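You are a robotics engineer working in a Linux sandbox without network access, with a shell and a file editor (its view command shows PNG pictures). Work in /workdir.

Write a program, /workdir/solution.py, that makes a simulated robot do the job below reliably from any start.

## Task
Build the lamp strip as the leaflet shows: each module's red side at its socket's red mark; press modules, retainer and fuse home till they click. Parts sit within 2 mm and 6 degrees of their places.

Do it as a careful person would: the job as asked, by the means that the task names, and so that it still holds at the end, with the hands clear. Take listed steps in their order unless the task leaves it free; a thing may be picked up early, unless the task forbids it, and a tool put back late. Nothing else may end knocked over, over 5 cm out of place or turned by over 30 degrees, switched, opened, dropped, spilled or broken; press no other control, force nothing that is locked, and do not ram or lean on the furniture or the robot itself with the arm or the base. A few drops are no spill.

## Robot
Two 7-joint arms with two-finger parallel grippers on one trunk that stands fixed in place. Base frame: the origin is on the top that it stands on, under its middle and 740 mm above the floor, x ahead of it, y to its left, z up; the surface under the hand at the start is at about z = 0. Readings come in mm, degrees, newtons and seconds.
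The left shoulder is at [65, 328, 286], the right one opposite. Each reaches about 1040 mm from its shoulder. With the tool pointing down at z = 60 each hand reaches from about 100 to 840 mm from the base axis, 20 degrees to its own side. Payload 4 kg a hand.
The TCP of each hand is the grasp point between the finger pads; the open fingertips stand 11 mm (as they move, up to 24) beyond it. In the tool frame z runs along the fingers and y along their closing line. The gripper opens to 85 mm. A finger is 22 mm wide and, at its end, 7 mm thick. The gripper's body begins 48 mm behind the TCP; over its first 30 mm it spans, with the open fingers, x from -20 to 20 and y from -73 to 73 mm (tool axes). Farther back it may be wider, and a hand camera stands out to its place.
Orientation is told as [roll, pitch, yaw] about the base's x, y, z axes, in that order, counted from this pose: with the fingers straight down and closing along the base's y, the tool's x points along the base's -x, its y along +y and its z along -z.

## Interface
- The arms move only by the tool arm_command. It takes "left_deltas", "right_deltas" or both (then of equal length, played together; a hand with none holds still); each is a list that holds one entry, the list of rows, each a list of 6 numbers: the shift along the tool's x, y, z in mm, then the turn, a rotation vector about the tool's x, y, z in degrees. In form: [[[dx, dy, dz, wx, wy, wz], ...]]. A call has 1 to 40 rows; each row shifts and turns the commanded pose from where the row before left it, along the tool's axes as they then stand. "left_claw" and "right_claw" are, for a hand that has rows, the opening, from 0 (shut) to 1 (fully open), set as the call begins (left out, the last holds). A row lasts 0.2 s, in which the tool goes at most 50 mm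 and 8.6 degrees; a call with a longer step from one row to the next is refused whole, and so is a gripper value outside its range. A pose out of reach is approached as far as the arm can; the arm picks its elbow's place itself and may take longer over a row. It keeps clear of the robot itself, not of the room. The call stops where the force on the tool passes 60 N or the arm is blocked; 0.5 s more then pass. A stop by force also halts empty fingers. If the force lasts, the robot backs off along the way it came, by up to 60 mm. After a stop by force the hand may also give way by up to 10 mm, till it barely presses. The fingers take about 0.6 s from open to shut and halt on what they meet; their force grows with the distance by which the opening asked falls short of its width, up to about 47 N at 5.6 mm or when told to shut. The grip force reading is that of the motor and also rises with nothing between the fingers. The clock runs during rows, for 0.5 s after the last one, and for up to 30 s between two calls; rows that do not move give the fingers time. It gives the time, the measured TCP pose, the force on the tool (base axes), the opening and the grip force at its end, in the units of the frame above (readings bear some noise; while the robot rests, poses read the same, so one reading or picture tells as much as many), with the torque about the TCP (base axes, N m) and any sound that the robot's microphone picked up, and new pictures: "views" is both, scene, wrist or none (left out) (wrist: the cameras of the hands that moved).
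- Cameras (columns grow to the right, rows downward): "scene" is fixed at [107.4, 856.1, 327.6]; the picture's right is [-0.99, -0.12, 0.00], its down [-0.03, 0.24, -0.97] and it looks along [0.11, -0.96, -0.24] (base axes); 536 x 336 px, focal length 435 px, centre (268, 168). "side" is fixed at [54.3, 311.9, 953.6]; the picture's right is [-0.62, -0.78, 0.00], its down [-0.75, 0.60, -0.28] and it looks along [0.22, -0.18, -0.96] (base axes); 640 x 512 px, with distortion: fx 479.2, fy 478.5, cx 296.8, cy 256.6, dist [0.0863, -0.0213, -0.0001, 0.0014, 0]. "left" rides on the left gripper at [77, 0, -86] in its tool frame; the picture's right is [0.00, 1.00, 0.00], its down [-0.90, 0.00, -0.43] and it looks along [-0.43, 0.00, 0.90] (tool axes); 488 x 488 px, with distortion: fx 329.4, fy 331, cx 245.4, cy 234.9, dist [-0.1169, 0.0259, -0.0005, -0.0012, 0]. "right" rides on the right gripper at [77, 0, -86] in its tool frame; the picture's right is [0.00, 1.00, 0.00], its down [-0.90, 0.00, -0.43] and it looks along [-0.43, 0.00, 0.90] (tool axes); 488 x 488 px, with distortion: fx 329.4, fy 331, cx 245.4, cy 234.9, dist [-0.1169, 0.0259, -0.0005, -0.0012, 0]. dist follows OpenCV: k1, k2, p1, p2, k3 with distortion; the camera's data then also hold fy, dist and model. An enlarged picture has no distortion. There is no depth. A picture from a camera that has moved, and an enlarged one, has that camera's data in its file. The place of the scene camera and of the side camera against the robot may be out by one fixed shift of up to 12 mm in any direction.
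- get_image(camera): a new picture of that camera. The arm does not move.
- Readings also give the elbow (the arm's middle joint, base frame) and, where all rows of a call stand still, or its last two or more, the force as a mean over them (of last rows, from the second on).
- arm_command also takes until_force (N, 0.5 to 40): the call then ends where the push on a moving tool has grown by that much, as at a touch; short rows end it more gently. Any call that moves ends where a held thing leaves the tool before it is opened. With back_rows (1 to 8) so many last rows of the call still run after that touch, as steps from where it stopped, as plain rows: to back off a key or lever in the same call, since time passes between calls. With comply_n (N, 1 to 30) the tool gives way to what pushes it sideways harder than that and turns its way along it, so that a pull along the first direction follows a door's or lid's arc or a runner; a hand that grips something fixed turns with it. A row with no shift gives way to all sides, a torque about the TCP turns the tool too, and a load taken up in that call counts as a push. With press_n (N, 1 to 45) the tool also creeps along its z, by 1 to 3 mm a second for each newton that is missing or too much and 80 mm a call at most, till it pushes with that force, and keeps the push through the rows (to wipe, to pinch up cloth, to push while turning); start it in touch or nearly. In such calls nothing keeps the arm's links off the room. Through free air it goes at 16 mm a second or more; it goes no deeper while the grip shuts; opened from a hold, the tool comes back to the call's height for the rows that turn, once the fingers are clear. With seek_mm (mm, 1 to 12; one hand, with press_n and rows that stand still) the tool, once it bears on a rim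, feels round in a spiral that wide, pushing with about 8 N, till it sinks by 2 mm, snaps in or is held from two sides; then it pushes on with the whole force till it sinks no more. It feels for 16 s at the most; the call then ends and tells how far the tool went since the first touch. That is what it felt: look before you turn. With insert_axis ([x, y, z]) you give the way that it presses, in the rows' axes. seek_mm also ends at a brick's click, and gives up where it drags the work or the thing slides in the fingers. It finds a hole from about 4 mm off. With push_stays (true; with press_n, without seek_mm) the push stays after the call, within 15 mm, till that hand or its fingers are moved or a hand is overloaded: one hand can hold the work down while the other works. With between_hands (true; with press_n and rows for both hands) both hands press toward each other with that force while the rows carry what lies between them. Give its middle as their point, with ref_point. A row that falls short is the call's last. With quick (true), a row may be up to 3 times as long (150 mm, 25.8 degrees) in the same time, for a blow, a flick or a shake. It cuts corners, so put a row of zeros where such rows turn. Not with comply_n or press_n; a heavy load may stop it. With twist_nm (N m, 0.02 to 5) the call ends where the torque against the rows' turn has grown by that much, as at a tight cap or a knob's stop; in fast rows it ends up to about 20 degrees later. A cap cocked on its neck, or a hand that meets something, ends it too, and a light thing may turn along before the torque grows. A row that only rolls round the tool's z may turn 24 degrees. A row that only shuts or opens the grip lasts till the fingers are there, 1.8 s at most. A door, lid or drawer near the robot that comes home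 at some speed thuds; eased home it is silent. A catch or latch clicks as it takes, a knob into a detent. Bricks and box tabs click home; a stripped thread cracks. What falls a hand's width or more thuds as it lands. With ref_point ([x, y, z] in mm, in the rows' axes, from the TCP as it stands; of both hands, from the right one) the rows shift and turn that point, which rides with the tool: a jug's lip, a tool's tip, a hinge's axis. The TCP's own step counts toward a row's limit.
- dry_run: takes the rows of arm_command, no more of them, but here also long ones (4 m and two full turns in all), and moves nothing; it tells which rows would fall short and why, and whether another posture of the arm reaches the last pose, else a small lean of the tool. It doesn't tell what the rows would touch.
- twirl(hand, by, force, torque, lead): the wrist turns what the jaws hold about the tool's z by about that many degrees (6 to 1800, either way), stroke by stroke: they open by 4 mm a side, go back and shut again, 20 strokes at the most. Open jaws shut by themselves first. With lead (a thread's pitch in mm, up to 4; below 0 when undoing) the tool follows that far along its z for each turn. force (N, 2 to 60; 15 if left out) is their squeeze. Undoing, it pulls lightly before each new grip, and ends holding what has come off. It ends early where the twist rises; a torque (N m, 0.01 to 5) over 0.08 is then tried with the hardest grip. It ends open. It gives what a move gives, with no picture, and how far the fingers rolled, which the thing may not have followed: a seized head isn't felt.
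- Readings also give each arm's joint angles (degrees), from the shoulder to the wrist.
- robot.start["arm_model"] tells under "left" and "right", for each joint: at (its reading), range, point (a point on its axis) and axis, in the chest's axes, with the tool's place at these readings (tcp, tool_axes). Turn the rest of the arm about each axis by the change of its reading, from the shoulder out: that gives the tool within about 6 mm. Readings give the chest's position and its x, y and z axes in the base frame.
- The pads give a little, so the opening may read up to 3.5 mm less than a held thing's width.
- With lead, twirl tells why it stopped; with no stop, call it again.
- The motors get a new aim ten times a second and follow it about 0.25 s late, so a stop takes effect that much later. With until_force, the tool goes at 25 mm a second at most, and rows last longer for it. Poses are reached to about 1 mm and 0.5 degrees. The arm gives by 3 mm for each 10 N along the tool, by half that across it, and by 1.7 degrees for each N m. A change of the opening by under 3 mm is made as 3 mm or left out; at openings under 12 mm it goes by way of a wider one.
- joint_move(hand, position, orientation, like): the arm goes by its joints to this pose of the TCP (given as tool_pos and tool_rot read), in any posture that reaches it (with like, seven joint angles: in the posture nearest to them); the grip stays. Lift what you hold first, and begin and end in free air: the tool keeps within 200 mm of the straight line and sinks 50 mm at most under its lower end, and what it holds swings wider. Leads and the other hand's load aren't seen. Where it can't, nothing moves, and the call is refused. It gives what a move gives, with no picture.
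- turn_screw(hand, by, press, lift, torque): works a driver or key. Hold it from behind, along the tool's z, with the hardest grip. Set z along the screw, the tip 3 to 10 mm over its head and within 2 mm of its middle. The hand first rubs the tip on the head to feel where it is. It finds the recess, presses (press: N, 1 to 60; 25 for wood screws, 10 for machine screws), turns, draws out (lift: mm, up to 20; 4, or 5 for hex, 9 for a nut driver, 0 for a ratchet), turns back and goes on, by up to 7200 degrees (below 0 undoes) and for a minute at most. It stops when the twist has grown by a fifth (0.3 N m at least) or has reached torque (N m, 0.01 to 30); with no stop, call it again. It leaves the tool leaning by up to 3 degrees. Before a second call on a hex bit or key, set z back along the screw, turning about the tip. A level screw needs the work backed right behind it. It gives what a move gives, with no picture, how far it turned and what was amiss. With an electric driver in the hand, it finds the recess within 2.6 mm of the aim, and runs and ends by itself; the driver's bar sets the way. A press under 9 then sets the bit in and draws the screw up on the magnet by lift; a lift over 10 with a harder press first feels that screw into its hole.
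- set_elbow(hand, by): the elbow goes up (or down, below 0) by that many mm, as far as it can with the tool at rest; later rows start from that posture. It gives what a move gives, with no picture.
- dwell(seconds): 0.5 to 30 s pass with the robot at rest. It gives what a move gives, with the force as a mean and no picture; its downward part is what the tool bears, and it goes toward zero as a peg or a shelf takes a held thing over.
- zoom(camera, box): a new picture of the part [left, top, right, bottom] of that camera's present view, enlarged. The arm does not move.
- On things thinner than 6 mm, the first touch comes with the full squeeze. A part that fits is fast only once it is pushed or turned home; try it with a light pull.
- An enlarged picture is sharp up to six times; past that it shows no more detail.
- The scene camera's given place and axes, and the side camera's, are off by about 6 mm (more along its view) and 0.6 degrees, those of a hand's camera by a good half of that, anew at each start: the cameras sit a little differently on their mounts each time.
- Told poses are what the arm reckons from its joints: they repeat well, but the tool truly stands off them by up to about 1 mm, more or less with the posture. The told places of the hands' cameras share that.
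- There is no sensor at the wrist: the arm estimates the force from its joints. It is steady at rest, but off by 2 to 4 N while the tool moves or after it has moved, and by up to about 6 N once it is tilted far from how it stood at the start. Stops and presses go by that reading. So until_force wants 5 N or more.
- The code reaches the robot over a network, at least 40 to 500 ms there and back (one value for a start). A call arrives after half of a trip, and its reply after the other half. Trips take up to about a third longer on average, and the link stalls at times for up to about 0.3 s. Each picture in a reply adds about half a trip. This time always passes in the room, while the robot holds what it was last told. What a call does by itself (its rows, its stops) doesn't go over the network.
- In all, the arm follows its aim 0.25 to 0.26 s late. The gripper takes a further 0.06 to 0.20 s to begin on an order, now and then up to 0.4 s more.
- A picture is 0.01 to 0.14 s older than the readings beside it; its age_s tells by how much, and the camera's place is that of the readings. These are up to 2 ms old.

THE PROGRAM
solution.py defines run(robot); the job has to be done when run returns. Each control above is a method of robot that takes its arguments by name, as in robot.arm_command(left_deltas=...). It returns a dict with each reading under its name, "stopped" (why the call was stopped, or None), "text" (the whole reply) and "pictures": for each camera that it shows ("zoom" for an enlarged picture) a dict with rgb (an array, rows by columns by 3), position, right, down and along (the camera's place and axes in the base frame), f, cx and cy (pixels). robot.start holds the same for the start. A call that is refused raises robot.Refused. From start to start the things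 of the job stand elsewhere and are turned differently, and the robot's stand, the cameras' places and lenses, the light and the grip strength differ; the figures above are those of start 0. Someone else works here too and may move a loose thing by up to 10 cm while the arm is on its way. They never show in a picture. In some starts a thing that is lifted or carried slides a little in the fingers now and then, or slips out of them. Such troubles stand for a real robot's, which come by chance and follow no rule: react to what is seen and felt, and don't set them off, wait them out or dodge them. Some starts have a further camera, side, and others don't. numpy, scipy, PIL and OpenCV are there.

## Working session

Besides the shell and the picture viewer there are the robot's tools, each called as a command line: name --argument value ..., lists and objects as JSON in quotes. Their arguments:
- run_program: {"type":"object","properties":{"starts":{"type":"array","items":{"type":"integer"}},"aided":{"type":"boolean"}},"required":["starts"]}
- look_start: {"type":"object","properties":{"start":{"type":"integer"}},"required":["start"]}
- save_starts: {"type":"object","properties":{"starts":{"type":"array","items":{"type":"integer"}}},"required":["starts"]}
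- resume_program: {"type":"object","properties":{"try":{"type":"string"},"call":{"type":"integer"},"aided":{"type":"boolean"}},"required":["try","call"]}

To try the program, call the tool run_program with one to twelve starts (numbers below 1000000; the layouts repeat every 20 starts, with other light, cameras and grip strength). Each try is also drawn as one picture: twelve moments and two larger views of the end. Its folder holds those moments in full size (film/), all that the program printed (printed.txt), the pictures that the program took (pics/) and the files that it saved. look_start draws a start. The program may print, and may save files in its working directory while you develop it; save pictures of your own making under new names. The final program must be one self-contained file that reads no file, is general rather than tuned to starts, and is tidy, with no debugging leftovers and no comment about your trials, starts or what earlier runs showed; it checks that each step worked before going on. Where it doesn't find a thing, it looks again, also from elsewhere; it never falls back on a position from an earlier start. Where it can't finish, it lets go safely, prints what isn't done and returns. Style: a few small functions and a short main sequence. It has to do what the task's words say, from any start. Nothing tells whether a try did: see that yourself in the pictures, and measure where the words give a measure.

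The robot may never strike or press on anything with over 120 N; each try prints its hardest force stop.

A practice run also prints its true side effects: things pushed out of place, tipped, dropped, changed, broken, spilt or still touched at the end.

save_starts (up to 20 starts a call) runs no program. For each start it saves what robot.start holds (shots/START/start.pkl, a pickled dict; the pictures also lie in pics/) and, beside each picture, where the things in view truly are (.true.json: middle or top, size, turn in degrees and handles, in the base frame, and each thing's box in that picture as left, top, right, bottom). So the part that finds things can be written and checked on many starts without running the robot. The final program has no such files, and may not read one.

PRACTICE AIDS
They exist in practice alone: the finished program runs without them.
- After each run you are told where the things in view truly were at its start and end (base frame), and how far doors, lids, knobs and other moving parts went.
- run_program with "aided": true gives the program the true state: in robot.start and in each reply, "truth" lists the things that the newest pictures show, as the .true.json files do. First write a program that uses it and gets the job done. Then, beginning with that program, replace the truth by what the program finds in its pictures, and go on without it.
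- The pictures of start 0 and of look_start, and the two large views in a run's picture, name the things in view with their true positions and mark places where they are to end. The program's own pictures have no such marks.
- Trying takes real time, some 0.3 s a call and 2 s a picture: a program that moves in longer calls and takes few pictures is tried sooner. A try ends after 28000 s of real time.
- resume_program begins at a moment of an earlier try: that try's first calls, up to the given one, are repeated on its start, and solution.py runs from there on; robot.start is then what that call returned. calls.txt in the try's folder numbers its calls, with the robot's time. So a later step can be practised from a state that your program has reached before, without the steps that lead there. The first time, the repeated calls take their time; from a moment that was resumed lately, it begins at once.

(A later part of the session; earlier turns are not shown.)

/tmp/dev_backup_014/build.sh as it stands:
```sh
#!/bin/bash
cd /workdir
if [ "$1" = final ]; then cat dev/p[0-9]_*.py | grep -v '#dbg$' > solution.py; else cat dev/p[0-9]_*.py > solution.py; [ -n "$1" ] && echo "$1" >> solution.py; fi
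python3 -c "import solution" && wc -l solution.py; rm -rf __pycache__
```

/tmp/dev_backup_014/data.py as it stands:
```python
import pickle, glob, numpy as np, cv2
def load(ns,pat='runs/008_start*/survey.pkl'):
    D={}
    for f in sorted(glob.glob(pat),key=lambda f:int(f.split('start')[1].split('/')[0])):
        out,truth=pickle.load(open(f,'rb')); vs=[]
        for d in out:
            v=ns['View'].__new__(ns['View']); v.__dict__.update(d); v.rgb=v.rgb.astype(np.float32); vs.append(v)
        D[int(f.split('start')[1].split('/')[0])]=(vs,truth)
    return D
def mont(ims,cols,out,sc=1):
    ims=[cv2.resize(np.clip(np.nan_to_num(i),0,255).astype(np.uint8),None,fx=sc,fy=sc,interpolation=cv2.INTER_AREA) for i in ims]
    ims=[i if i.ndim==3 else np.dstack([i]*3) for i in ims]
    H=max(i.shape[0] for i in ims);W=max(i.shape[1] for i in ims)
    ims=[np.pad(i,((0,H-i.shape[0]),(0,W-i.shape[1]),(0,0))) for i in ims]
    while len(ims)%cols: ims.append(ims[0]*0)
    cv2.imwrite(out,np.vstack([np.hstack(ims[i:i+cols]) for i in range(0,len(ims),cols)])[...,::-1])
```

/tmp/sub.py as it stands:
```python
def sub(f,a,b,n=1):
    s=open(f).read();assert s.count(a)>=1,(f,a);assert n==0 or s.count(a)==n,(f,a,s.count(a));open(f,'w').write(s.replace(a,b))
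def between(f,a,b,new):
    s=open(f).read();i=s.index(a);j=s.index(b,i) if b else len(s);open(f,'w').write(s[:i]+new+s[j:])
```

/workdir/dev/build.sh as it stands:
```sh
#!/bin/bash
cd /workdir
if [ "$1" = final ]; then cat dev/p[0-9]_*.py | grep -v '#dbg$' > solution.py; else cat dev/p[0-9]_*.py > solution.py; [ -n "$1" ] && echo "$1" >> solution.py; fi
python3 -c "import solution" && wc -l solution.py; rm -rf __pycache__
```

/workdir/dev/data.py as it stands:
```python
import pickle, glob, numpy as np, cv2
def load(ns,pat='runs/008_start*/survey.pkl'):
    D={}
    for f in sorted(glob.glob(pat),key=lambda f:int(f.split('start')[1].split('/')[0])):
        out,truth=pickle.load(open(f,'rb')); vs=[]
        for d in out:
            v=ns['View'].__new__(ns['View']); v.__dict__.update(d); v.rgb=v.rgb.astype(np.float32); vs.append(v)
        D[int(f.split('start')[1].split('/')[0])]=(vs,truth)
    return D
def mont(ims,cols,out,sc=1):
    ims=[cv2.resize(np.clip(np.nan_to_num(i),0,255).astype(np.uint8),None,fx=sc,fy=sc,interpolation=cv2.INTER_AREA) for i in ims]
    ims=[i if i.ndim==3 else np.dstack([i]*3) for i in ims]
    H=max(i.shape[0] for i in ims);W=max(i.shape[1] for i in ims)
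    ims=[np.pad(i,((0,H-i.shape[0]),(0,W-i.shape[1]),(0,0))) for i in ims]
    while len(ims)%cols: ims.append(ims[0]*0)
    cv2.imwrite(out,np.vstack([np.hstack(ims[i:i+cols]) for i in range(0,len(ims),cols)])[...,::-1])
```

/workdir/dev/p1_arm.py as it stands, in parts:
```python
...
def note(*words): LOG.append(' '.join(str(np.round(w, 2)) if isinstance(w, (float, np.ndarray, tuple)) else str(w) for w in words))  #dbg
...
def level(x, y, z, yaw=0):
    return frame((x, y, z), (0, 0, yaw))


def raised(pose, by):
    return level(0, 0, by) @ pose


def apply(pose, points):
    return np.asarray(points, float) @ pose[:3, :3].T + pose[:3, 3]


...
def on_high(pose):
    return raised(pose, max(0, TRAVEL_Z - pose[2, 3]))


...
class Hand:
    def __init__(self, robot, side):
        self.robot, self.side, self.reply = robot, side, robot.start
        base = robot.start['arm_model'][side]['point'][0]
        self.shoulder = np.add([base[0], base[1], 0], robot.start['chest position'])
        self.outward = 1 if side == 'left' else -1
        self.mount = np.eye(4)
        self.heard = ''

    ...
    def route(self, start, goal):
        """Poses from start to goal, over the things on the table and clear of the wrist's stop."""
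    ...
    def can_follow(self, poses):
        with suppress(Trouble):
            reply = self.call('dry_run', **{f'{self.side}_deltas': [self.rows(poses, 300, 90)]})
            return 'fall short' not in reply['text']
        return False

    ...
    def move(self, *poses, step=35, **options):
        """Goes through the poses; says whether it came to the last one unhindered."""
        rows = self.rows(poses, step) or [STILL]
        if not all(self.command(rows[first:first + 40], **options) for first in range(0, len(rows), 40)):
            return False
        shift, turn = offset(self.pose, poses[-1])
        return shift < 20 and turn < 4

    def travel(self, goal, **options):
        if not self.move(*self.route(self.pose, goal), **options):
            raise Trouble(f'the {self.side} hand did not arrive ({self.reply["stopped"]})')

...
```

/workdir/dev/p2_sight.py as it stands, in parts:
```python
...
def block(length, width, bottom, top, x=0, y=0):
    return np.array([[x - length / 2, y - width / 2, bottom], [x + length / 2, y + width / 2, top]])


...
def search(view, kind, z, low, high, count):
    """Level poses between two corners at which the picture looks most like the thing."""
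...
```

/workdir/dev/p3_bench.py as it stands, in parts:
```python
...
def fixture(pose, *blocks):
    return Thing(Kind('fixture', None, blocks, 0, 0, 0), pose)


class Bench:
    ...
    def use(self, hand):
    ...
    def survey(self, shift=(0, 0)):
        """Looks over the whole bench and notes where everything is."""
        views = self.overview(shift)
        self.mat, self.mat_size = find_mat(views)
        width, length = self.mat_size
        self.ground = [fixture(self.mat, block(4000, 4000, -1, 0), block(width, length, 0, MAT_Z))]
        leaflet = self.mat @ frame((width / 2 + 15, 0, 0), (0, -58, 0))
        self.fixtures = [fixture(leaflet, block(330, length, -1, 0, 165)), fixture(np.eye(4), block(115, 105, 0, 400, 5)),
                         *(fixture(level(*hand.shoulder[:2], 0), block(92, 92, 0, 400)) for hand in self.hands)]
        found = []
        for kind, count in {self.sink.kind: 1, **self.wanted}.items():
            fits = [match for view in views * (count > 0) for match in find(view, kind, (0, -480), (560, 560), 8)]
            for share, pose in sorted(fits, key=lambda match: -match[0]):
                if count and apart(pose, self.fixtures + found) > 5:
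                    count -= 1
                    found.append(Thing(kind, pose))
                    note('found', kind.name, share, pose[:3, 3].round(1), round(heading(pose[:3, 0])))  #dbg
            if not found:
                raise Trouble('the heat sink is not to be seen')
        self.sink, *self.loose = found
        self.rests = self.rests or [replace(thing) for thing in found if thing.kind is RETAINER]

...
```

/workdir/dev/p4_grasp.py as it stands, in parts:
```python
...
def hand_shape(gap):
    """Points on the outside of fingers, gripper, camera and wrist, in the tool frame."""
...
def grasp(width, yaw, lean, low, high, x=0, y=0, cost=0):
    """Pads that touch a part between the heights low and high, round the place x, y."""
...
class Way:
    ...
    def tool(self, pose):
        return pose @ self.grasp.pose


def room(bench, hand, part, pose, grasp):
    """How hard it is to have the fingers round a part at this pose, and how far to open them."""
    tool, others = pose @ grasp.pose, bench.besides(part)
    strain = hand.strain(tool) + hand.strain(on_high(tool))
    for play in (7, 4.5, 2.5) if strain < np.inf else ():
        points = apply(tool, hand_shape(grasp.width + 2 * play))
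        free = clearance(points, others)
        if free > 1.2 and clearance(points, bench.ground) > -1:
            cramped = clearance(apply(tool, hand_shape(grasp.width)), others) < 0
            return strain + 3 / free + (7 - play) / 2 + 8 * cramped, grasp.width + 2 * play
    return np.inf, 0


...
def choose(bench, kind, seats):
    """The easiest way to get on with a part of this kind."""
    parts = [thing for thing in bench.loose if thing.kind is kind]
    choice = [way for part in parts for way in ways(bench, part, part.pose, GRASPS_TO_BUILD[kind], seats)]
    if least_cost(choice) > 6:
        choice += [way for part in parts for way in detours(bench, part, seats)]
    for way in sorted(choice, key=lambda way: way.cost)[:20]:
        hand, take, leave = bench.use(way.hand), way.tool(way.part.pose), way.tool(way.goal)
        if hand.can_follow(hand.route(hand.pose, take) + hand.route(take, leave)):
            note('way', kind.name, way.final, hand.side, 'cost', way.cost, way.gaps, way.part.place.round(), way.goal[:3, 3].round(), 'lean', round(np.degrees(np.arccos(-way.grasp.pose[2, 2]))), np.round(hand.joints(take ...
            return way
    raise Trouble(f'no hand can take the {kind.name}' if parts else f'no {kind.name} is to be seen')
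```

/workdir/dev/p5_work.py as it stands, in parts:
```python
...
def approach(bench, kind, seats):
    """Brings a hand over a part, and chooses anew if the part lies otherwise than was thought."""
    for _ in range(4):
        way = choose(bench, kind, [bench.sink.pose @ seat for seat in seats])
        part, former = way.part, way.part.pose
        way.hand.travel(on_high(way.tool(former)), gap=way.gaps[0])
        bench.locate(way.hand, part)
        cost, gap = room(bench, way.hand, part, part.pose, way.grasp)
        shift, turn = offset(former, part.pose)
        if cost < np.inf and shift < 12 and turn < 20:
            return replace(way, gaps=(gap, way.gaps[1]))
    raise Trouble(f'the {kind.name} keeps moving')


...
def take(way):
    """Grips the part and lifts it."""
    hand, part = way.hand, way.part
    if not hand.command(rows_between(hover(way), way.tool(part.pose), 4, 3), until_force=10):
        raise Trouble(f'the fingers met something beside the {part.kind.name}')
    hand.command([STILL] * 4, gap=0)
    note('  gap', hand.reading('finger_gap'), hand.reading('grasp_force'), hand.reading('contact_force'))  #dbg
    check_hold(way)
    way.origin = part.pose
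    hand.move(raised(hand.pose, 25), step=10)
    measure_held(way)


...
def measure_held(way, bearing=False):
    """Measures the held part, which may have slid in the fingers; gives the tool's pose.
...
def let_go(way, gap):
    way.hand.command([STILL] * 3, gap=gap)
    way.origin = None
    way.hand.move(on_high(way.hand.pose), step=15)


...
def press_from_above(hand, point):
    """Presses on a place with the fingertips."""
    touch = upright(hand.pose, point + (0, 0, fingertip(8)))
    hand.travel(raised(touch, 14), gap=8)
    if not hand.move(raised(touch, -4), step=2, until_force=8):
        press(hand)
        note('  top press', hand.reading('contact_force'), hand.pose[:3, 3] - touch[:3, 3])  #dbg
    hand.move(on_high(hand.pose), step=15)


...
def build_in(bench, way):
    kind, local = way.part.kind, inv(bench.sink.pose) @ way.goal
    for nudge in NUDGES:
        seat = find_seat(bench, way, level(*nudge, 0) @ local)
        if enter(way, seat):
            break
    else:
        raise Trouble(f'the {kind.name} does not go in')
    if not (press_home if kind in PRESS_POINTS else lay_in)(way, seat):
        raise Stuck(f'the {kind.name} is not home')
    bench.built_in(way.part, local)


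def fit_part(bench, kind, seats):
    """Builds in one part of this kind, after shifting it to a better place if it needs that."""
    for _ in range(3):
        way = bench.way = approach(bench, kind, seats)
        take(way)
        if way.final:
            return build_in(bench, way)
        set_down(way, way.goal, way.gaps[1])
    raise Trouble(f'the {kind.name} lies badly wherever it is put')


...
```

View /workdir/runs/016_start35/film.png

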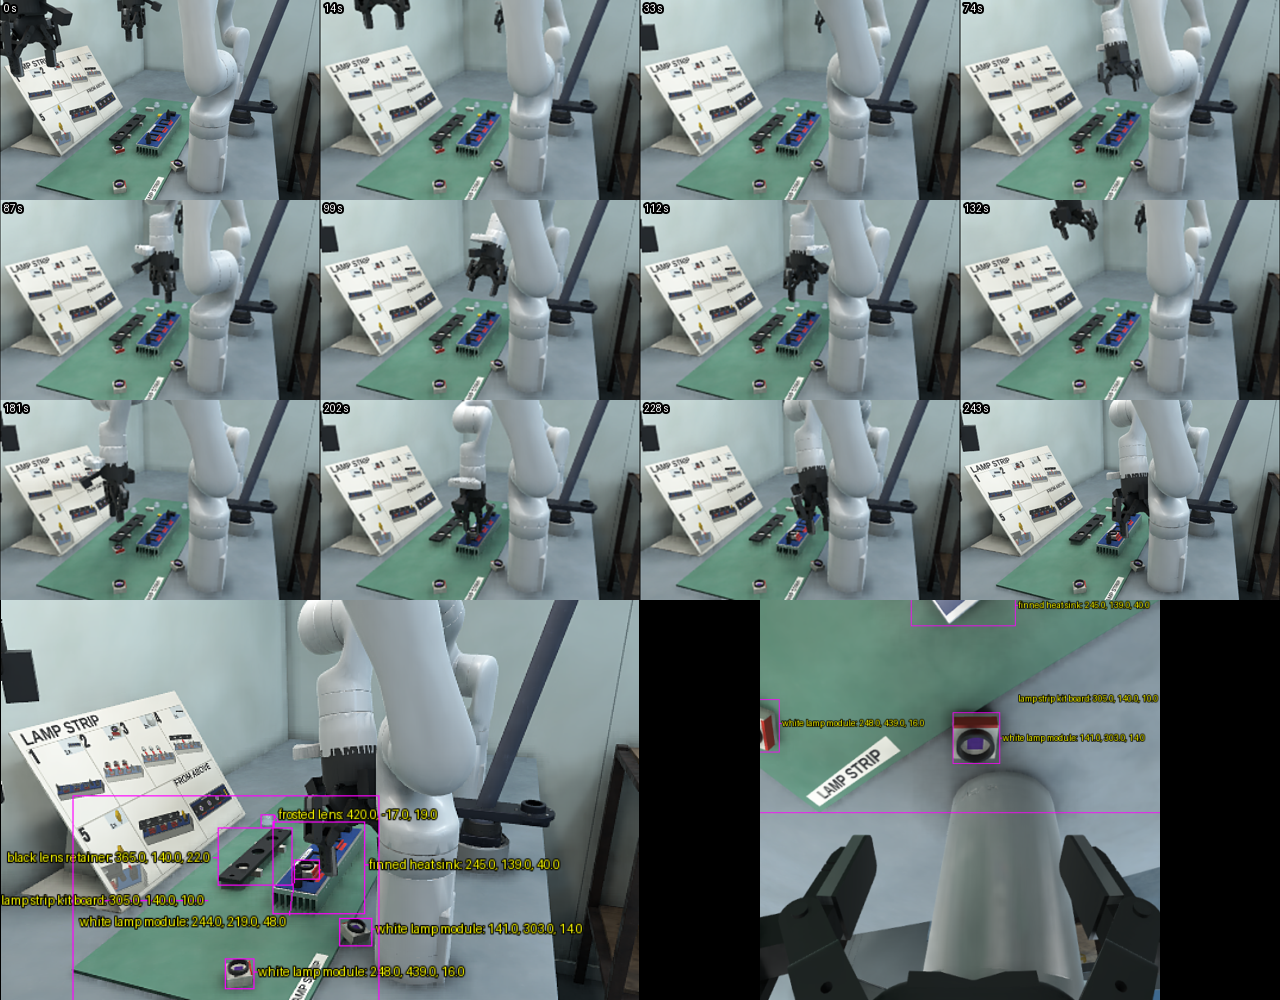

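```bash
cd /workdir; dev/build.sh '
def run(robot):
    robot.start.setdefault("arm_model", None)
    print(robot.start["text"][:900])
    import pickle
    st = pickle.load(open("/workdir/shots/15/start.pkl","rb")) if False else None
    def pose(r):
        p = frame(r["right_tool_pos"]); p[:3,:3] = Rotation.from_euler("xyz", r["right_tool_rot"], degrees=True).as_matrix(); return p @ frame(turn=(0,180,0))
    P = pose(robot.start)
    for d in ((0,0,30),(30,0,0),(0,-30,0),(30,-30,0),(30,-30,30)):
        rows = rows_between(P, level(*d) @ P, 10, 5)
        print(d, robot.dry_run(right_deltas=[rows])["text"][-420:])
    r = robot.arm_command(right_deltas=[rows_between(P, level(30,-30,0) @ P, 10, 5)])
    print(r["text"][:700])
'
```

```text
1048 solution.py
```

resume_program --try "016_start35" --call 76

```text
start 35: the program ran to its end; ended at 237 s after 6 calls; force stops 0; side effects: none; picture: runs/017_start35/film.png
truly, at the start (base frame, mm): finned heat sink middle [245.0, 140.0, 40.0], turned -90.0 degrees; frosted lens middle [233.0, -129.0, 19.0], turned 55.0 degrees; frosted lens middle [351.0, -106.0, 19.0], turned 12.0 degrees; frosted lens middle [420.0, -17.0, 19.0], turned 92.0 degrees; white lamp module middle [141.0, 303.0, 14.0], turned 53.0 degrees; white lamp module middle [248.0, 439.0, 16.0], turned -57.0 degrees; white lamp module middle [333.0, 282.0, 16.0], turned -129.0 degrees; black lens retainer middle [365.0, 140.0, 22.0], turned -90.0 degrees; yellow blade fuse middle [297.0, -8.0, 11.0], turned 99.0 degrees; lamp strip leaflet middle [585.0, 148.0, 133.0], turned -89.0 degrees; lamp strip kit board middle [305.0, 140.0, 10.0], turned -90.0 degrees; beige work t-shirt middle [325.0, 736.0, 41.0], its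 own corners (two of the hem, then the upper outer ends) [[189.0, 780.0, 2.0], [325.0, 755.0, 1.0], [239.0, 659.0, 3.0], [255.0, 815.0, 1.0]], the middle of its top edge [465.0, 727.0, 9.0], 13% lying open
truly, at the end (base frame, mm): finned heat sink middle [245.0, 139.0, 40.0], turned -90.0 degrees; frosted lens middle [233.0, -129.0, 19.0], turned 55.0 degrees; frosted lens middle [351.0, -106.0, 19.0], turned 12.0 degrees; frosted lens middle [420.0, -17.0, 19.0], turned 92.0 degrees; white lamp module middle [141.0, 303.0, 14.0], turned 53.0 degrees; white lamp module middle [248.0, 439.0, 16.0], turned -57.0 degrees; white lamp module middle [244.0, 219.0, 48.0], turned -90.0 degrees; black lens retainer middle [365.0, 140.0, 22.0], turned -90.0 degrees; yellow blade fuse middle [297.0, -8.0, 11.0], turned 99.0 degrees; lamp strip kit board middle [305.0, 140.0, 10.0], turned -90.0 degrees; beige work t-shirt middle [325.0, 736.0, 41.0], its own corners (two of the hem, then the upper outer ends) [[189.0, 780.0, 2.0], [325.0, 755.0, 1.0], [239.0, 659.0, 3.0], [255.0, 815.0, 1.0]], the middle of its top edge [465.0, 727.0, 9.0], 13% lying open; lamp strip leaflet middle [585.0, 148.0, 133.0], turned -89.0 degrees
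clock: 233.5
left_tool_pos: [358.6, 629.3, 280.0]
left_tool_rot: [-0.1, 0.1, -134.9]
left_contact_force: [-0.6, 0.1, -0.1]
left_wrist_torque: [0.07, -0.22, -0.02]
left_finger_gap: 85.2
left_grasp_force: 0.1
left_joint angles: [-25.6, 17.8, 26.5, 91.8, -8.2, 72.3, 8.5]
left_elbow: [176.0, 392.1, 685.9]
right_tool_pos: [139.3, 298.4, 98.3]
right_tool_rot: [-5.9, -16.9, 145.1]
right_contact_force: [0.9, 2.3, 0.6]
right_wrist_torque: [-0.04, 0.08, 0.25]
right_finger_gap: 43.6
right_grasp_force: 0.0
right_joint angles: [68.0, 48.4, -15.2, 77.1, -2.8, 43.5, -110.9]
right_elbow: [182.9, -40.8, 566.1]
right hand out of reach, approached as far as the arm can: row 2 (row 2: the arm would meet the robot's body; short by 17.0 mm and 1.0 degrees)
right joints allow a turn about the tool's z of: [0.0, 0.0]
chest position: [0.0, -0.3, 285.6]
chest axes: [[1.0, 0.0, 0.0], [0.0, 1.0, 0.0], [0.0, 0.0, 1.
(0, 0, 30) right hand would fall short: row 3, 4 (row 3: the arm would meet the other arm; short by 7.0 mm and 0.0 degrees; no clear posture reaches the last pose from here; it does with the tool turned by [-12.0, 8.0, 4.0] degrees about the base axes)
(30, 0, 0) every row is in reach
(0, -30, 0) every row is in reach
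(30, -30, 0) every row is in reach
(30, -30, 30) every row is in reach
clock: 237.1
left_tool_pos: [358.6, 629.3, 280.0]
left_tool_rot: [-0.1, 0.0, -134.9]
left_contact_force: [-0.5, 0.0, -0.2]
left_wrist_torque: [0.09, -0.22, -0.02]
left_finger_gap: 85.2
left_grasp_force: 0.1
left_joint angles: [-25.7, 17.8, 26.5, 91.8, -8.2, 72.3, 8.5]
left_elbow: [176.0, 392.1, 685.9]
right_tool_pos: [170.0, 268.2, 99.2]
right_tool_rot: [-6.0, -17.0, 145.1]
right_contact_force: [-0.1, 0.5, 0.3]
right_wrist_torque: [0.19, 0.18, 0.33]
right_finger_gap: 43.6
right_grasp_force: 0.1
right_joint angles: [63.0, 46.2, -16.4, 82.2, -3.5, 41.5, -106.8]
right_elbow: [202.1, -62.9, 577.8]
right joints allow a turn about the tool's z of: [100.0, -330.0]
chest position: [0.0, -0.3, 285.6]
```

```bash
cd /workdir; grep -n -A14 "^found lens" runs/016_start34/log.txt | sed -n '28,62p' | cut -c1-200; echo; grep -E "^(way|located mod|found mod|TROU)" runs/016_start34/log.txt | head -24 | cut -c1-200; echo; grep -B6 TROUBLE runs/016_start32/log.txt | cut -c1-200; grep -E -A9 "^way module False" runs/016_start28/log.txt | cut -c1-200
```

```text
35-found fuse 0.98 [307.7  58.9   2.9] 93
36-found stand 1.0 [364.6 -59.4   3.5] 0
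37:found lens 1.0 [166.4   4.5   8.5] 0
38:found lens 1.0 [245.2 -43.8   7.3] 0
39:found lens 0.86 [ 257.1 -205.6    5.7] 12
40-way module True right cost 5.89 [44 44] [189. 335.   2.] [245. 220.  40.] lean 0 [ 77.  69.   0.  38.  -4.  75. -87.] [72. 50.  0. 75.  0. 55. 18.]
41-located module 0.99 [190.5 333.6   6.5] -10.9 moved 2.42
42-way module False left cost 5.87 [44 44] [388. 362.   6.] [ 375. -132.    6.] lean 0 [ -4.  33.   0. 127.   4.  21. -69.] [56. 51.  0. 81. -0. 48. 34.]
43-located module 0.99 [387.8 361.    7.4] 68.9 moved 1.07
44-  hover 0.99 [1.86 0.26] [387.83 360.83   7.  ]
45-  hover 0.99 [0.51 0.35] [387.57 360.83   6.92]
46-  gap 29.9 60.8 [2.1, -1.3, 1.2]
47-  in hand 0.7 [-0.36 -0.86 -0.95] [-0.13 -0.04  0.01]
48-     >> 264.7 stopped in row 4 (left hand): the force on the tool changed by as much as was asked []
49-way module True right cost 2.24 [44 44] [ 375. -132.    6.] [245. 220.  40.] lean 0 [ 32.  35.   0. 120.   0.  25.  58.] [72. 50.  0. 75.  0. 55. 18.]
50-located module 0.97 [ 373.9 -129.1    6.5] -89.9 moved 2.73
51-  hover 0.97 [1.95 0.23] [ 374.04 -129.25    6.05]
52-  hover 1.0 [0.9  0.48] [ 373.51 -129.36    6.24]
53-  gap 29.9 60.1 [0.4, -0.6, -0.3]

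found module 0.8 [386.7 367.2   6.7] 70
found module 0.77 [187.9 339.6   2.2] -101
found module 0.66 [294.7 429.1   3.7] -173
found module 0.83 [386.8 362.1   7.8] 69
found module 0.8 [190.2 336.9   2. ] -101
found module 0.67 [297.3 425.9   3.6] -171
TROUBLE no hand can take the module at 118.0
found module 0.8 [387.7 362.1   5.5] 69
found module 0.77 [189.  335.5   2.2] 170
found module 0.66 [297.9 424.7   4.8] -172
way module True right cost 5.89 [44 44] [189. 335.   2.] [245. 220.  40.] lean 0 [ 77.  69.   0.  38.  -4.  75. -87.] [72. 50.  0. 75.  0. 55. 18.]
located module 0.99 [190.5 333.6   6.5] -10.9 moved 2.42
way module False left cost 5.87 [44 44] [388. 362.   6.] [ 375. -132.    6.] lean 0 [ -4.  33.   0. 127.   4.  21. -69.] [56. 51.  0. 81. -0. 48. 34.]
located module 0.99 [387.8 361.    7.4] 68.9 moved 1.07
way module True right cost 2.24 [44 44] [ 375. -132.    6.] [245. 220.  40.] lean 0 [ 32.  35.   0. 120.   0.  25.  58.] [72. 50.  0. 75.  0. 55. 18.]
located module 0.97 [ 373.9 -129.1    6.5] -89.9 moved 2.73
way module True left cost 8.04 [44 44] [298. 425.   5.] [244. 161.  38.] lean 0 [-28.  29.   0. 143. -38.   8.  59.] [  43.   22.    0.  141.    0.   18. -133.]
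located module 0.96 [298.1 423.    7.4] 10.2 moved 1.72
way module True left cost 4.57 [44 44] [298. 423.   7.] [244. 161.  38.] lean 0 [-21.  28.   0. 142.   2.   9.   9.] [ 43.  22.   0. 141.   0.  18.  47.]
located module 0.99 [298.2 422.9   7.5] 10.2 moved 0.15
way module False right cost 8.41 [44 44] [191. 334.   6.] [ 375. -132.    6.] lean 12 [79. 57.  0. 69.  0. 43.  0.] [ 33.  32.   0. 133.  12.   3. -15.]
located module 0.97 [190.2 334.4   7. ] -10.9 moved 0.89
way module True right cost 1.57 [44 44] [ 375. -132.    6.] [244.  98.  39.] lean 0 [ 32.  35.   0. 120.  -0.  25.  88.] [ 67.  38.   0. 101.  -0.  40.  23.]
located module 0.97 [ 373.8 -130.9    6.5] -60.0 moved 1.19

     >> 290.4 stopped in row 7 (right hand): the force on the tool changed by as much as was asked []
  in hand 0.9 [-0.01  0.    0.01] [ 0. -0. -0.]
  touch [-0.36  0.36  0.79] [-0.06  0.27 -0.22] [-0.3, 0.3, 2.6]
  after 0.86 [-0.22 -0.22  0.06]
way lens True right cost 1.72 [35.6 35.6] [ 353. -308.    6.] [245.   8.  52.] lean 0 [  4.  30.   0. 135.  -1.  16.   8.] [ 61.  29.   0. 116.  -0.  35.  29.]
located lens 1.0 [ 352.7 -309.6    5.7] 0.6 moved 1.3
TROUBLE the lens has been moved at 304.1
way module False left cost 10.55 [44 44] [201. 340.   1.] [ 378. -130.    6.] lean 48 [ -7.  41.   0. 134.  -2.  37.   1.] [ 80.  55.   0. 102.  79.  48.  31.]
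located module 0.67 [199.5 339.2   4.8] -83.0 moved 1.61
way module False left cost 9.06 [44 44] [199. 339.   5.] [425. 449.   6.] lean 48 [ -7.  40.   0. 134.  -2.  37.   3.] [-44.  58.   0.  93. -34.  71. -22.]
located module 0.64 [199.6 339.1   4.9] -83.0 moved 0.1
  hover 0.44 [0.86 1.2 ] [199.32 338.88   4.82]
  gap 30.0 53.5 [0.4, 1.0, 1.8]
  in hand 0.33 [ 1.18  0.49 -0.95] [ 0.17  4.18 -0.14]
     >> 279.4 stopped in row 4 (left hand): the force on the tool changed by as much as was asked []
way module True left cost 1.59 [44 44] [425. 449.   6.] [295. 102.  38.] lean 0 [-18.  36.   0. 118.  -0.  26.  18.] [ 44.  27.   0. 127.   0.  26.  45.]
located module 0.99 [424.2 447.8   6.4] -0.1 moved 1.22
  hover 0.97 [1.2  0.32] [424.27 448.     6.24]
  hover 0.96 [0.87 0.25] [424.13 447.92   6.28]
```

```bash
cd /workdir; grep -A14 "TROUBLE" runs/016_start32/log.txt | grep lens | cut -c1-120; dev/build.sh '
def run(robot):
    import pickle
    hands = []
    for side in ("right", "left"):
        h = Hand.__new__(Hand); h.robot, h.side, h.reply, h.heard = robot, side, robot.start, ""
        h.outward = 1 if side == "left" else -1; h.shoulder = np.array([60, 330 * h.outward, 286.]); hands.append(h)
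    rng = np.random.default_rng(1); out = []
    for h in hands:
        if h.side == "left":
            hands[0].park(); h.reply = hands[0].reply
            h.travel(pointing_down((330, 200, 135), h.bearing(np.array([330, 200]))))
        for centre, n in (((60, 330), 170), ((0, 0), 60)):
            k = 0
            while k < n:
                r, a = rng.uniform(65, 190), np.radians(rng.uniform(-80, 80))
                pose = pointing_down((centre[0] + r * np.cos(a), centre[1] + r * np.sin(a), 25), rng.uniform(0, 360), rng.choice(LEANS))
                pts = apply(pose, hand_shape(44)); d = norm(pts[:, :2] - centre, axis=1).min()
                if h.strain(pose) + h.strain(on_high(pose)) > 12 or not 45 < d < 115 or pts[:, 2].min() < 0: continue
                k += 1
                text = robot.dry_run(**{h.side + "_deltas": [h.rows(h.route(h.pose, pose), 300, 90)]})["text"]
                out.append((h.side, centre, pose, d, text))
    pickle.dump(out, open("probe.pkl", "wb"))
'
```

```text
TROUBLE the lens has been moved at 304.1
found lens 0.81 [ 296.2 -312.6    5.7] 9
found lens 0.75 [ 109.4 -122.8    5.8] 5
way lens True left cost 0.8 [35.6 35.6] [ 109. -123.    6.] [245.   7.  51.] lean 0 [ 84.  41.   0. 104.  -0.  35.   2.]
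located lens 0.97 [ 105.1 -125.5    0.6] 10.4 moved 5.02
1057 solution.py
```

resume_program --try "016_start35" --call 70

```text
start 35: the program ran to its end; ended at 387 s after 462 calls; force stops 0; side effects: none; picture: runs/018_start35/film.png
truly, at the start (base frame, mm): finned heat sink middle [245.0, 140.0, 40.0], turned -90.0 degrees; frosted lens middle [233.0, -129.0, 19.0], turned 55.0 degrees; frosted lens middle [351.0, -106.0, 19.0], turned 12.0 degrees; frosted lens middle [420.0, -17.0, 19.0], turned 92.0 degrees; white lamp module middle [141.0, 303.0, 14.0], turned 53.0 degrees; white lamp module middle [248.0, 439.0, 16.0], turned -57.0 degrees; white lamp module middle [333.0, 282.0, 16.0], turned -129.0 degrees; black lens retainer middle [365.0, 140.0, 22.0], turned -90.0 degrees; yellow blade fuse middle [297.0, -8.0, 11.0], turned 99.0 degrees; lamp strip leaflet middle [585.0, 148.0, 133.0], turned -89.0 degrees; lamp strip kit board middle [305.0, 140.0, 10.0], turned -90.0 degrees; beige work t-shirt middle [325.0, 736.0, 41.0], its own corners (two of the hem, then the upper outer ends) [[189.0, 780.0, 2.0], [325.0, 755.0, 1.0], [239.0, 659.0, 3.0], [255.0, 815.0, 1.0]], the middle of its top edge [465.0, 727.0, 9.0], 13% lying open
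truly, at the end (base frame, mm): finned heat sink middle [245.0, 139.0, 40.0], turned -90.0 degrees; frosted lens middle [233.0, -129.0, 19.0], turned 55.0 degrees; frosted lens middle [351.0, -106.0, 19.0], turned 12.0 degrees; frosted lens middle [420.0, -17.0, 19.0], turned 92.0 degrees; white lamp module middle [141.0, 303.0, 14.0], turned 53.0 degrees; white lamp module middle [248.0, 439.0, 16.0], turned -57.0 degrees; white lamp module middle [244.0, 219.0, 48.0], turned -90.0 degrees; black lens retainer middle [365.0, 140.0, 22.0], turned -90.0 degrees; yellow blade fuse middle [297.0, -8.0, 11.0], turned 99.0 degrees; lamp strip kit board middle [305.0, 140.0, 10.0], turned -90.0 degrees; lamp strip leaflet middle [585.0, 148.0, 133.0], turned -89.0 degrees
```

```bash
cd /workdir; cat > /tmp/t.py <<'E'
exec(open('dev/ns.py').read())
O=pickle.load(open('runs/018_start35/probe.pkl','rb'))
def why(t):
    if 'fall short' not in t: return 'ok'
    return re.search(r'\(row \d+: ([^;)]*)',t).group(1)
print(collections.Counter((o[0],o[1],why(o[4])) for o in O))
for side in ('right','left'):
  for c in ((60,330),(0,0)):
    L=[]
    for s,cc,pose,d,t in O:
        if (s,cc)!=(side,c): continue
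        pts=apply(pose,hand_shape(44));r=norm(pts[:,:2]-c,axis=1);loc=hand_shape(44)
        parts=[r[m].min() for m in (loc[:,2]>-47,(loc[:,2]<-47)&(loc[:,2]>-80)&(loc[:,0]<30),loc[:,0]>52,(loc[:,2]<-84)&(loc[:,0]<52))]
        L.append((d,why(t)[-12:],np.round(parts).astype(int).tolist()))
    L.sort();print(side,c,len(L))
    for lo in range(45,115,7):
        S=[l for l in L if lo<=l[0]<lo+7];print('  ',lo,len(S),sum(l[1]=='ok' for l in S),[(l[1][-4:],l[2]) for l in S if l[1]!='ok'][:4])
E
python3 /tmp/t.py
```

```text
Counter({('left', (60, 330), 'ok'): 152, ('right', (60, 330), 'ok'): 113, ('left', (0, 0), 'ok'): 56, ('right', (0, 0), 'ok'): 51, ('right', (60, 330), 'the arm would meet the other arm'): 48, ('left', (60, 330), "the arm would meet the robot's body"): 18, ('right', (60, 330), "the arm would meet the robot's body"): 9, ('right', (0, 0), "the arm would meet the robot's body"): 6, ('right', (0, 0), 'the arm would meet the other arm'): 3, ('left', (0, 0), "the arm would meet the robot's body"): 3, ('left', (0, 0), 'the arm would meet the other arm'): 1})
right (60, 330) 170
   45 22 2 [(' arm', [49, 56, 45, 61]), (' arm', [56, 45, 55, 53]), ('body', [72, 46, 115, 71]), (' arm', [148, 125, 194, 46])]
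   52 21 4 [(' arm', [83, 52, 86, 54]), (' arm', [80, 52, 103, 77]), ('body', [59, 53, 76, 88]), (' arm', [53, 70, 55, 83])]
   59 16 10 [(' arm', [76, 60, 75, 76]), (' arm', [73, 105, 61, 109]), (' arm', [73, 62, 61, 69]), (' arm', [131, 81, 93, 62])]
   66 18 12 [(' arm', [107, 68, 151, 67]), (' arm', [98, 89, 165, 68]), (' arm', [107, 68, 151, 69]), (' arm', [119, 81, 101, 69])]
   73 18 15 [(' arm', [109, 75, 133, 100]), (' arm', [75, 91, 92, 119]), (' arm', [118, 107, 182, 77])]
   80 17 15 [(' arm', [110, 101, 177, 81]), ('body', [102, 85, 125, 124])]
   87 19 19 []
   94 13 12 [(' arm', [121, 95, 152, 124])]
   101 10 8 [('body', [127, 103, 155, 139]), (' arm', [132, 106, 177, 135])]
   108 16 16 []
right (0, 0) 60
   45 8 4 [('body', [47, 46, 134, 69]), ('body', [53, 46, 133, 48]), ('body', [51, 46, 136, 72]), ('body', [48, 56, 137, 85])]
   52 14 11 [('body', [54, 72, 151, 69]), ('body', [55, 69, 71, 96]), (' arm', [59, 103, 169, 112])]
   59 6 6 []
   66 7 6 [(' arm', [69, 113, 180, 125])]
   73 1 1 []
   80 5 5 []
   87 5 5 []
   94 9 8 [(' arm', [121, 99, 183, 137])]
   101 4 4 []
   108 1 1 []
left (60, 330) 170
   45 13 5 [('body', [45, 88, 156, 103]), ('body', [46, 67, 144, 90]), ('body', [61, 47, 135, 87]), ('body', [73, 48, 128, 82])]
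   52 16 8 [('body', [71, 53, 140, 92]), ('body', [64, 53, 140, 92]), ('body', [54, 73, 151, 98]), ('body', [77, 55, 139, 92])]
   59 17 16 [('body', [62, 73, 158, 90])]
   66 11 11 []
   73 14 14 []
   80 20 20 []
   87 16 16 []
   94 23 22 [('body', [100, 134, 208, 154])]
   101 19 19 []
   108 21 21 []
left (0, 0) 60
   45 14 12 [('body', [47, 85, 156, 101]), ('body', [66, 50, 143, 86])]
   52 10 9 [('body', [63, 58, 148, 85])]
   59 10 10 []
   66 3 2 [(' arm', [70, 111, 181, 126])]
   73 3 3 []
   80 4 4 []
   87 2 2 []
   94 8 8 []
   101 5 5 []
   108 1 1 []
```

```bash
cd /workdir/dev; python3 - <<'E'
exec(open('/tmp/sub.py').read())
f='p1_arm.py'
sub(f,'''        base = robot.start['arm_model'][side]['point'][0]
        self.shoulder = np.add([base[0], base[1], 0], robot.start['chest position'])
''','''        feet = {name: np.add(arm['point'][0], robot.start['chest position'])[:2]
                for name, arm in robot.start['arm_model'].items() if name in ('left', 'right')}
        self.shoulder = np.r_[feet[side], robot.start['chest position'][2]]
        self.posts = np.array([(0, 0), *feet.values()])     # the columns that bear trunk and arms
''')
sub(f,'''    def travel(self, goal, **options):
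''','''    def rise(self):
        """Goes up to the height for travel; hemmed in by a post, it first steps away from that."""
        for _ in range(4):
            if self.move(on_high(self.pose), step=15):
                return
            away = min(self.pose[:2, 3] - self.posts, key=norm)
            self.move(level(*away * 25 / norm(away), 0) @ self.pose, until_force=8)

    def travel(self, goal, **options):
''')
f='p3_bench.py'
sub(f,'''        self.fixtures = [fixture(leaflet, block(330, length, -1, 0, 165)), fixture(np.eye(4), block(115, 105, 0, 400, 5)),
                         *(fixture(level(*hand.shoulder[:2], 0), block(92, 92, 0, 400)) for hand in self.hands)]
''','''        self.fixtures = [fixture(leaflet, block(330, length, -1, 0, 165)),
                         *(fixture(level(*post, 0), block(96, 96, 0, 400)) for post in self.working.posts)]
''')
f='p4_grasp.py'
sub(f,'''            return strain + 3 / free + (7 - play) / 2 + 8 * cramped, grasp.width + 2 * play
''','''            by_post = max(0, 90 - norm(points[:, None, :2] - hand.posts, axis=2).min())
            return strain + 3 / free + (7 - play) / 2 + 8 * cramped + by_post / 4, grasp.width + 2 * play
''')
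sub(f,'''        return pose @ self.grasp.pose

''','''        return pose @ self.grasp.pose

    def is_in_reach(self):
        hand, take, leave = self.hand, self.tool(self.part.pose), self.tool(self.goal)
        return hand.can_follow(hand.route(hand.pose, take) + hand.route(take, leave))

''')
sub(f,'''    for way in sorted(choice, key=lambda way: way.cost)[:20]:
        hand, take, leave = bench.use(way.hand), way.tool(way.part.pose), way.tool(way.goal)
        if hand.can_follow(hand.route(hand.pose, take) + hand.route(take, leave)):
''','''    for way in sorted(choice, key=lambda way: way.cost)[:50]:
        bench.use(way.hand)
        hand, take, leave = way.hand, way.tool(way.part.pose), way.tool(way.goal); note('  try', hand.side, way.cost)  #dbg
        if way.is_in_reach():
''')
f='p5_work.py'
sub(f,"        way = choose(bench, kind,","        way = bench.way = choose(bench, kind,")
sub(f,"if cost < np.inf and shift < 12 and turn < 20:\n            return replace(way, gaps=(gap, way.gaps[1]))","if cost < way.cost + 3 and shift < 12 and turn < 20 and way.is_in_reach():\n            way.gaps = gap, way.gaps[1]\n            return way")
sub(f,"way = bench.way = approach(","way = approach(")
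sub(f,"    hand.move(raised(hand.pose, 25), step=10)\n    measure_held(way)\n","    hand.move(raised(hand.pose, 25), step=10)\n")
sub(f,"inv(bench.sink.pose) @ way.goal\n    for nudge","inv(bench.sink.pose) @ way.goal\n    measure_held(way)\n    for nudge")
sub(f,"way.hand.move(on_high(way.hand.pose), step=15)","way.hand.rise()")
sub(f,"    hand.move(on_high(hand.pose), step=15)","    hand.rise()")
E
cd ..; python3 -c "
import pickle;s=pickle.load(open('shots/15/start.pkl','rb'));print(s['arm_model'].keys(),s['arm_model']['left']['point'][0],s['chest position'])"
python3 - <<'E'
import glob,re
for f in sorted(glob.glob('/workdir/runs/01[1-6]*/log.txt')):
    k=0
    for l in open(f):
        if l.startswith('way'): k=0;w=l
        if 'in hand' in l:
            k+=1;v=[float(x) for x in l.split('[')[1].split(']')[0].split()]
            if max(map(abs,v))>1.8 and float(l.split()[2])>.55: print(f[14:25],w.split()[1],k,l.strip()[:70])
E
```

```text
dict_keys(['left', 'right']) [60.0, 330.0, -128.3] [0.1, 0.1, 286.0]
012_start2/ fuse 1 in hand 0.77 [-2.46 -0.5  -2.35] [-0.01 -0.19  0.01]
013_start2/ fuse 1 in hand 0.93 [-2.03 -0.18 -3.45] [-0.01 -0.26  0.02]
014_start22 retainer 2 in hand 0.77 [-0.01 -0.17 -2.68] [ 0.27 -0.09  0.06]
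014_start22 fuse 1 in hand 0.89 [-2.72 -0.4  -3.09] [-0.04 -0.39  0.01]
014_start29 module 2 in hand 0.7 [-0.04 -0.52 -3.61] [ 0.1  -0.17  0.02]
014_start29 fuse 2 in hand 1.0 [ 0.13 -3.51 -2.61] [-0.04 -0.03  0.07]
014_start29 fuse 3 in hand 0.68 [-0.06 -0.46 -4.32] [-0.02  0.02  0.02]
014_start31 module 2 in hand 0.66 [-0.    0.06 -4.79] [ 0.15  0.1  -0.32]
016_start28 module 3 in hand 0.67 [ 0.04 -0.09 -2.35] [0.17 0.54 0.25]
016_start28 module 2 in hand 0.66 [ 0.01  0.02 -2.64] [-0.04  0.56  0.07]
016_start36 module 2 in hand 0.76 [-0.02 -0.48 -1.85] [ 0.12 -0.04 -0.34]
016_start36 fuse 2 in hand 1.0 [-0.14  2.24 -1.76] [-0.01 -0.21  0.01]
```

```bash
cd /workdir; sed -i 's/    for _ in range(4):\n        way = bench/X/' dev/p5_work.py; python3 - <<'E'
exec(open('/tmp/sub.py').read())
sub('/workdir/dev/p5_work.py',"    for _ in range(4):\n        way = bench.way","    for _ in range(6):\n        way = bench.way")
E
grep -A22 "^way fuse" runs/016_start36/log.txt | head -24 | cut -c1-200; grep -n -E " (40[5-9]|41[0-9]|42[0-2])\.[0-9] s" runs/016_start36/calls.txt
```

```text
way fuse False left cost 13.71 [43 43] [425. -37.   7.] [ 238. -231.    6.] lean 0 [45. 47.  0. 91. -0. 42. 90.] [ 72.  54.   0.  74.  -0.  52. -73.]
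located fuse 1.0 [425.6 -36.    7.3] -44.3 moved 1.2
  hover 1.0 [1.16 0.57] [425.67 -36.03   6.97]
  hover 1.0 [0.8 0.8] [425.81 -36.03   7.05]
  gap 28.9 45.6 [-0.4, -0.7, 0.7]
  in hand 0.89 [-0.04  0.1  -0.46] [-0.02  0.29  0.04]
     >> 416.2 stopped in row 19 (left hand): the held thing left the tool ['heard: thud']
TROUBLE the left hand did not arrive (stopped in row 19 (left hand): the held thing left the tool; the commanded pose is now the measured one) at 416.2
found heat sink 0.74 [245.9  -6.6  37. ] -90
found fuse 1.0 [ 257.5 -251.8    6.6] 32
found stand 1.0 [ 369.  -204.7    4.4] 0
way fuse False left cost 15.28 [43 43] [ 257. -252.    7.] [ 238. -231.    6.] lean 0 [ 71.  57.   0.  67.   0.  56. -14.] [ 72.  54.   0.  74.   0.  52. -73.]
located fuse 0.87 [ 258.1 -252.7    7. ] 31.9 moved 1.09
  hover 0.9 [1.03 1.54] [ 258.41 -252.59    6.75]
  hover 0.9 [0.99 0.85] [ 258.36 -252.96    6.58]
  gap 29.2 45.8 [-0.5, -1.0, -1.0]
  in hand 0.89 [ 0.39 -0.81  0.25] [ 0.02 -0.4  -0.04]
     >> 485.6 stopped in row 4 (left hand): the force on the tool changed by as much as was asked []
way fuse True left cost 10.64 [43 43] [ 238. -231.    6.] [ 247. -112.   60.] lean 60 [ 101.   69.    0.   76.   64.   72. -144.] [73. 61.  0. 57.  8. 91. 14.]
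located fuse 1.0 [ 237.2 -231.     7. ] 90.3 moved 0.77
  hover 1.0 [0.55 0.25] [ 237.19 -231.38    6.86]
  gap 28.9 45.8 [0.5, 0.2, 1.6]
  in hand 1.0 [ 0.29 -0.03 -0.3 ] [ 0.02 -0.11 -0.01]
located heat sink 0.57 [246.2  -7.3  38.3] -89.5 moved 0.82
239:239 406.0 s arm_command
240:240 406.1 s zoom
241:241 406.9 s arm_command
242:242 407.0 s zoom
243:243 408.8 s arm_command
244:244 410.4 s arm_command
245:245 411.7 s arm_command
246:246 411.7 s zoom
247:247 416.2 s arm_command
248:248 417.7 s arm_command
249:249 418.5 s arm_command
250:250 421.8 s arm_command
251:251 421.9 s zoom
```

```bash
cd /workdir; dev/build.sh '
def run(robot):
    import pickle
    bench = Bench(robot); rng = np.random.default_rng(int(robot.start["left_tool_pos"][0]))
    get_ready(bench)
    for kind, seats in STEPS[:6]:
        try:
            way = approach(bench, kind, seats); take(way); hand = way.hand
            tool = way.tool(bench.sink.pose @ (inv(bench.sink.pose) @ way.goal))
            rows = hand.rows(hand.route(hand.pose, on_high(tool)))
            cut = int(len(rows) * rng.uniform(.45, .95))
            hand.command(rows[:cut]); at = hand.pose[:3, 3]
            hand.command(rows[cut:] + [STILL] * 4, gap=85)
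            print(kind.name, "dropped at", at.round(), hand.heard[-30:]); hand.heard = ""
            bench.loose.remove(way.part)
            view = hand.look((*at[:2], 10), 110); dump(view, tag="drop", kind=kind.name, part=np.eye(4), share=0)
        except Trouble as t:
            print(t); free_hand(bench)
    bench.overview((0, 0))
    pickle.dump(DUMP, open("dump.pkl", "wb"))
'
```

```text
1071 solution.py
```

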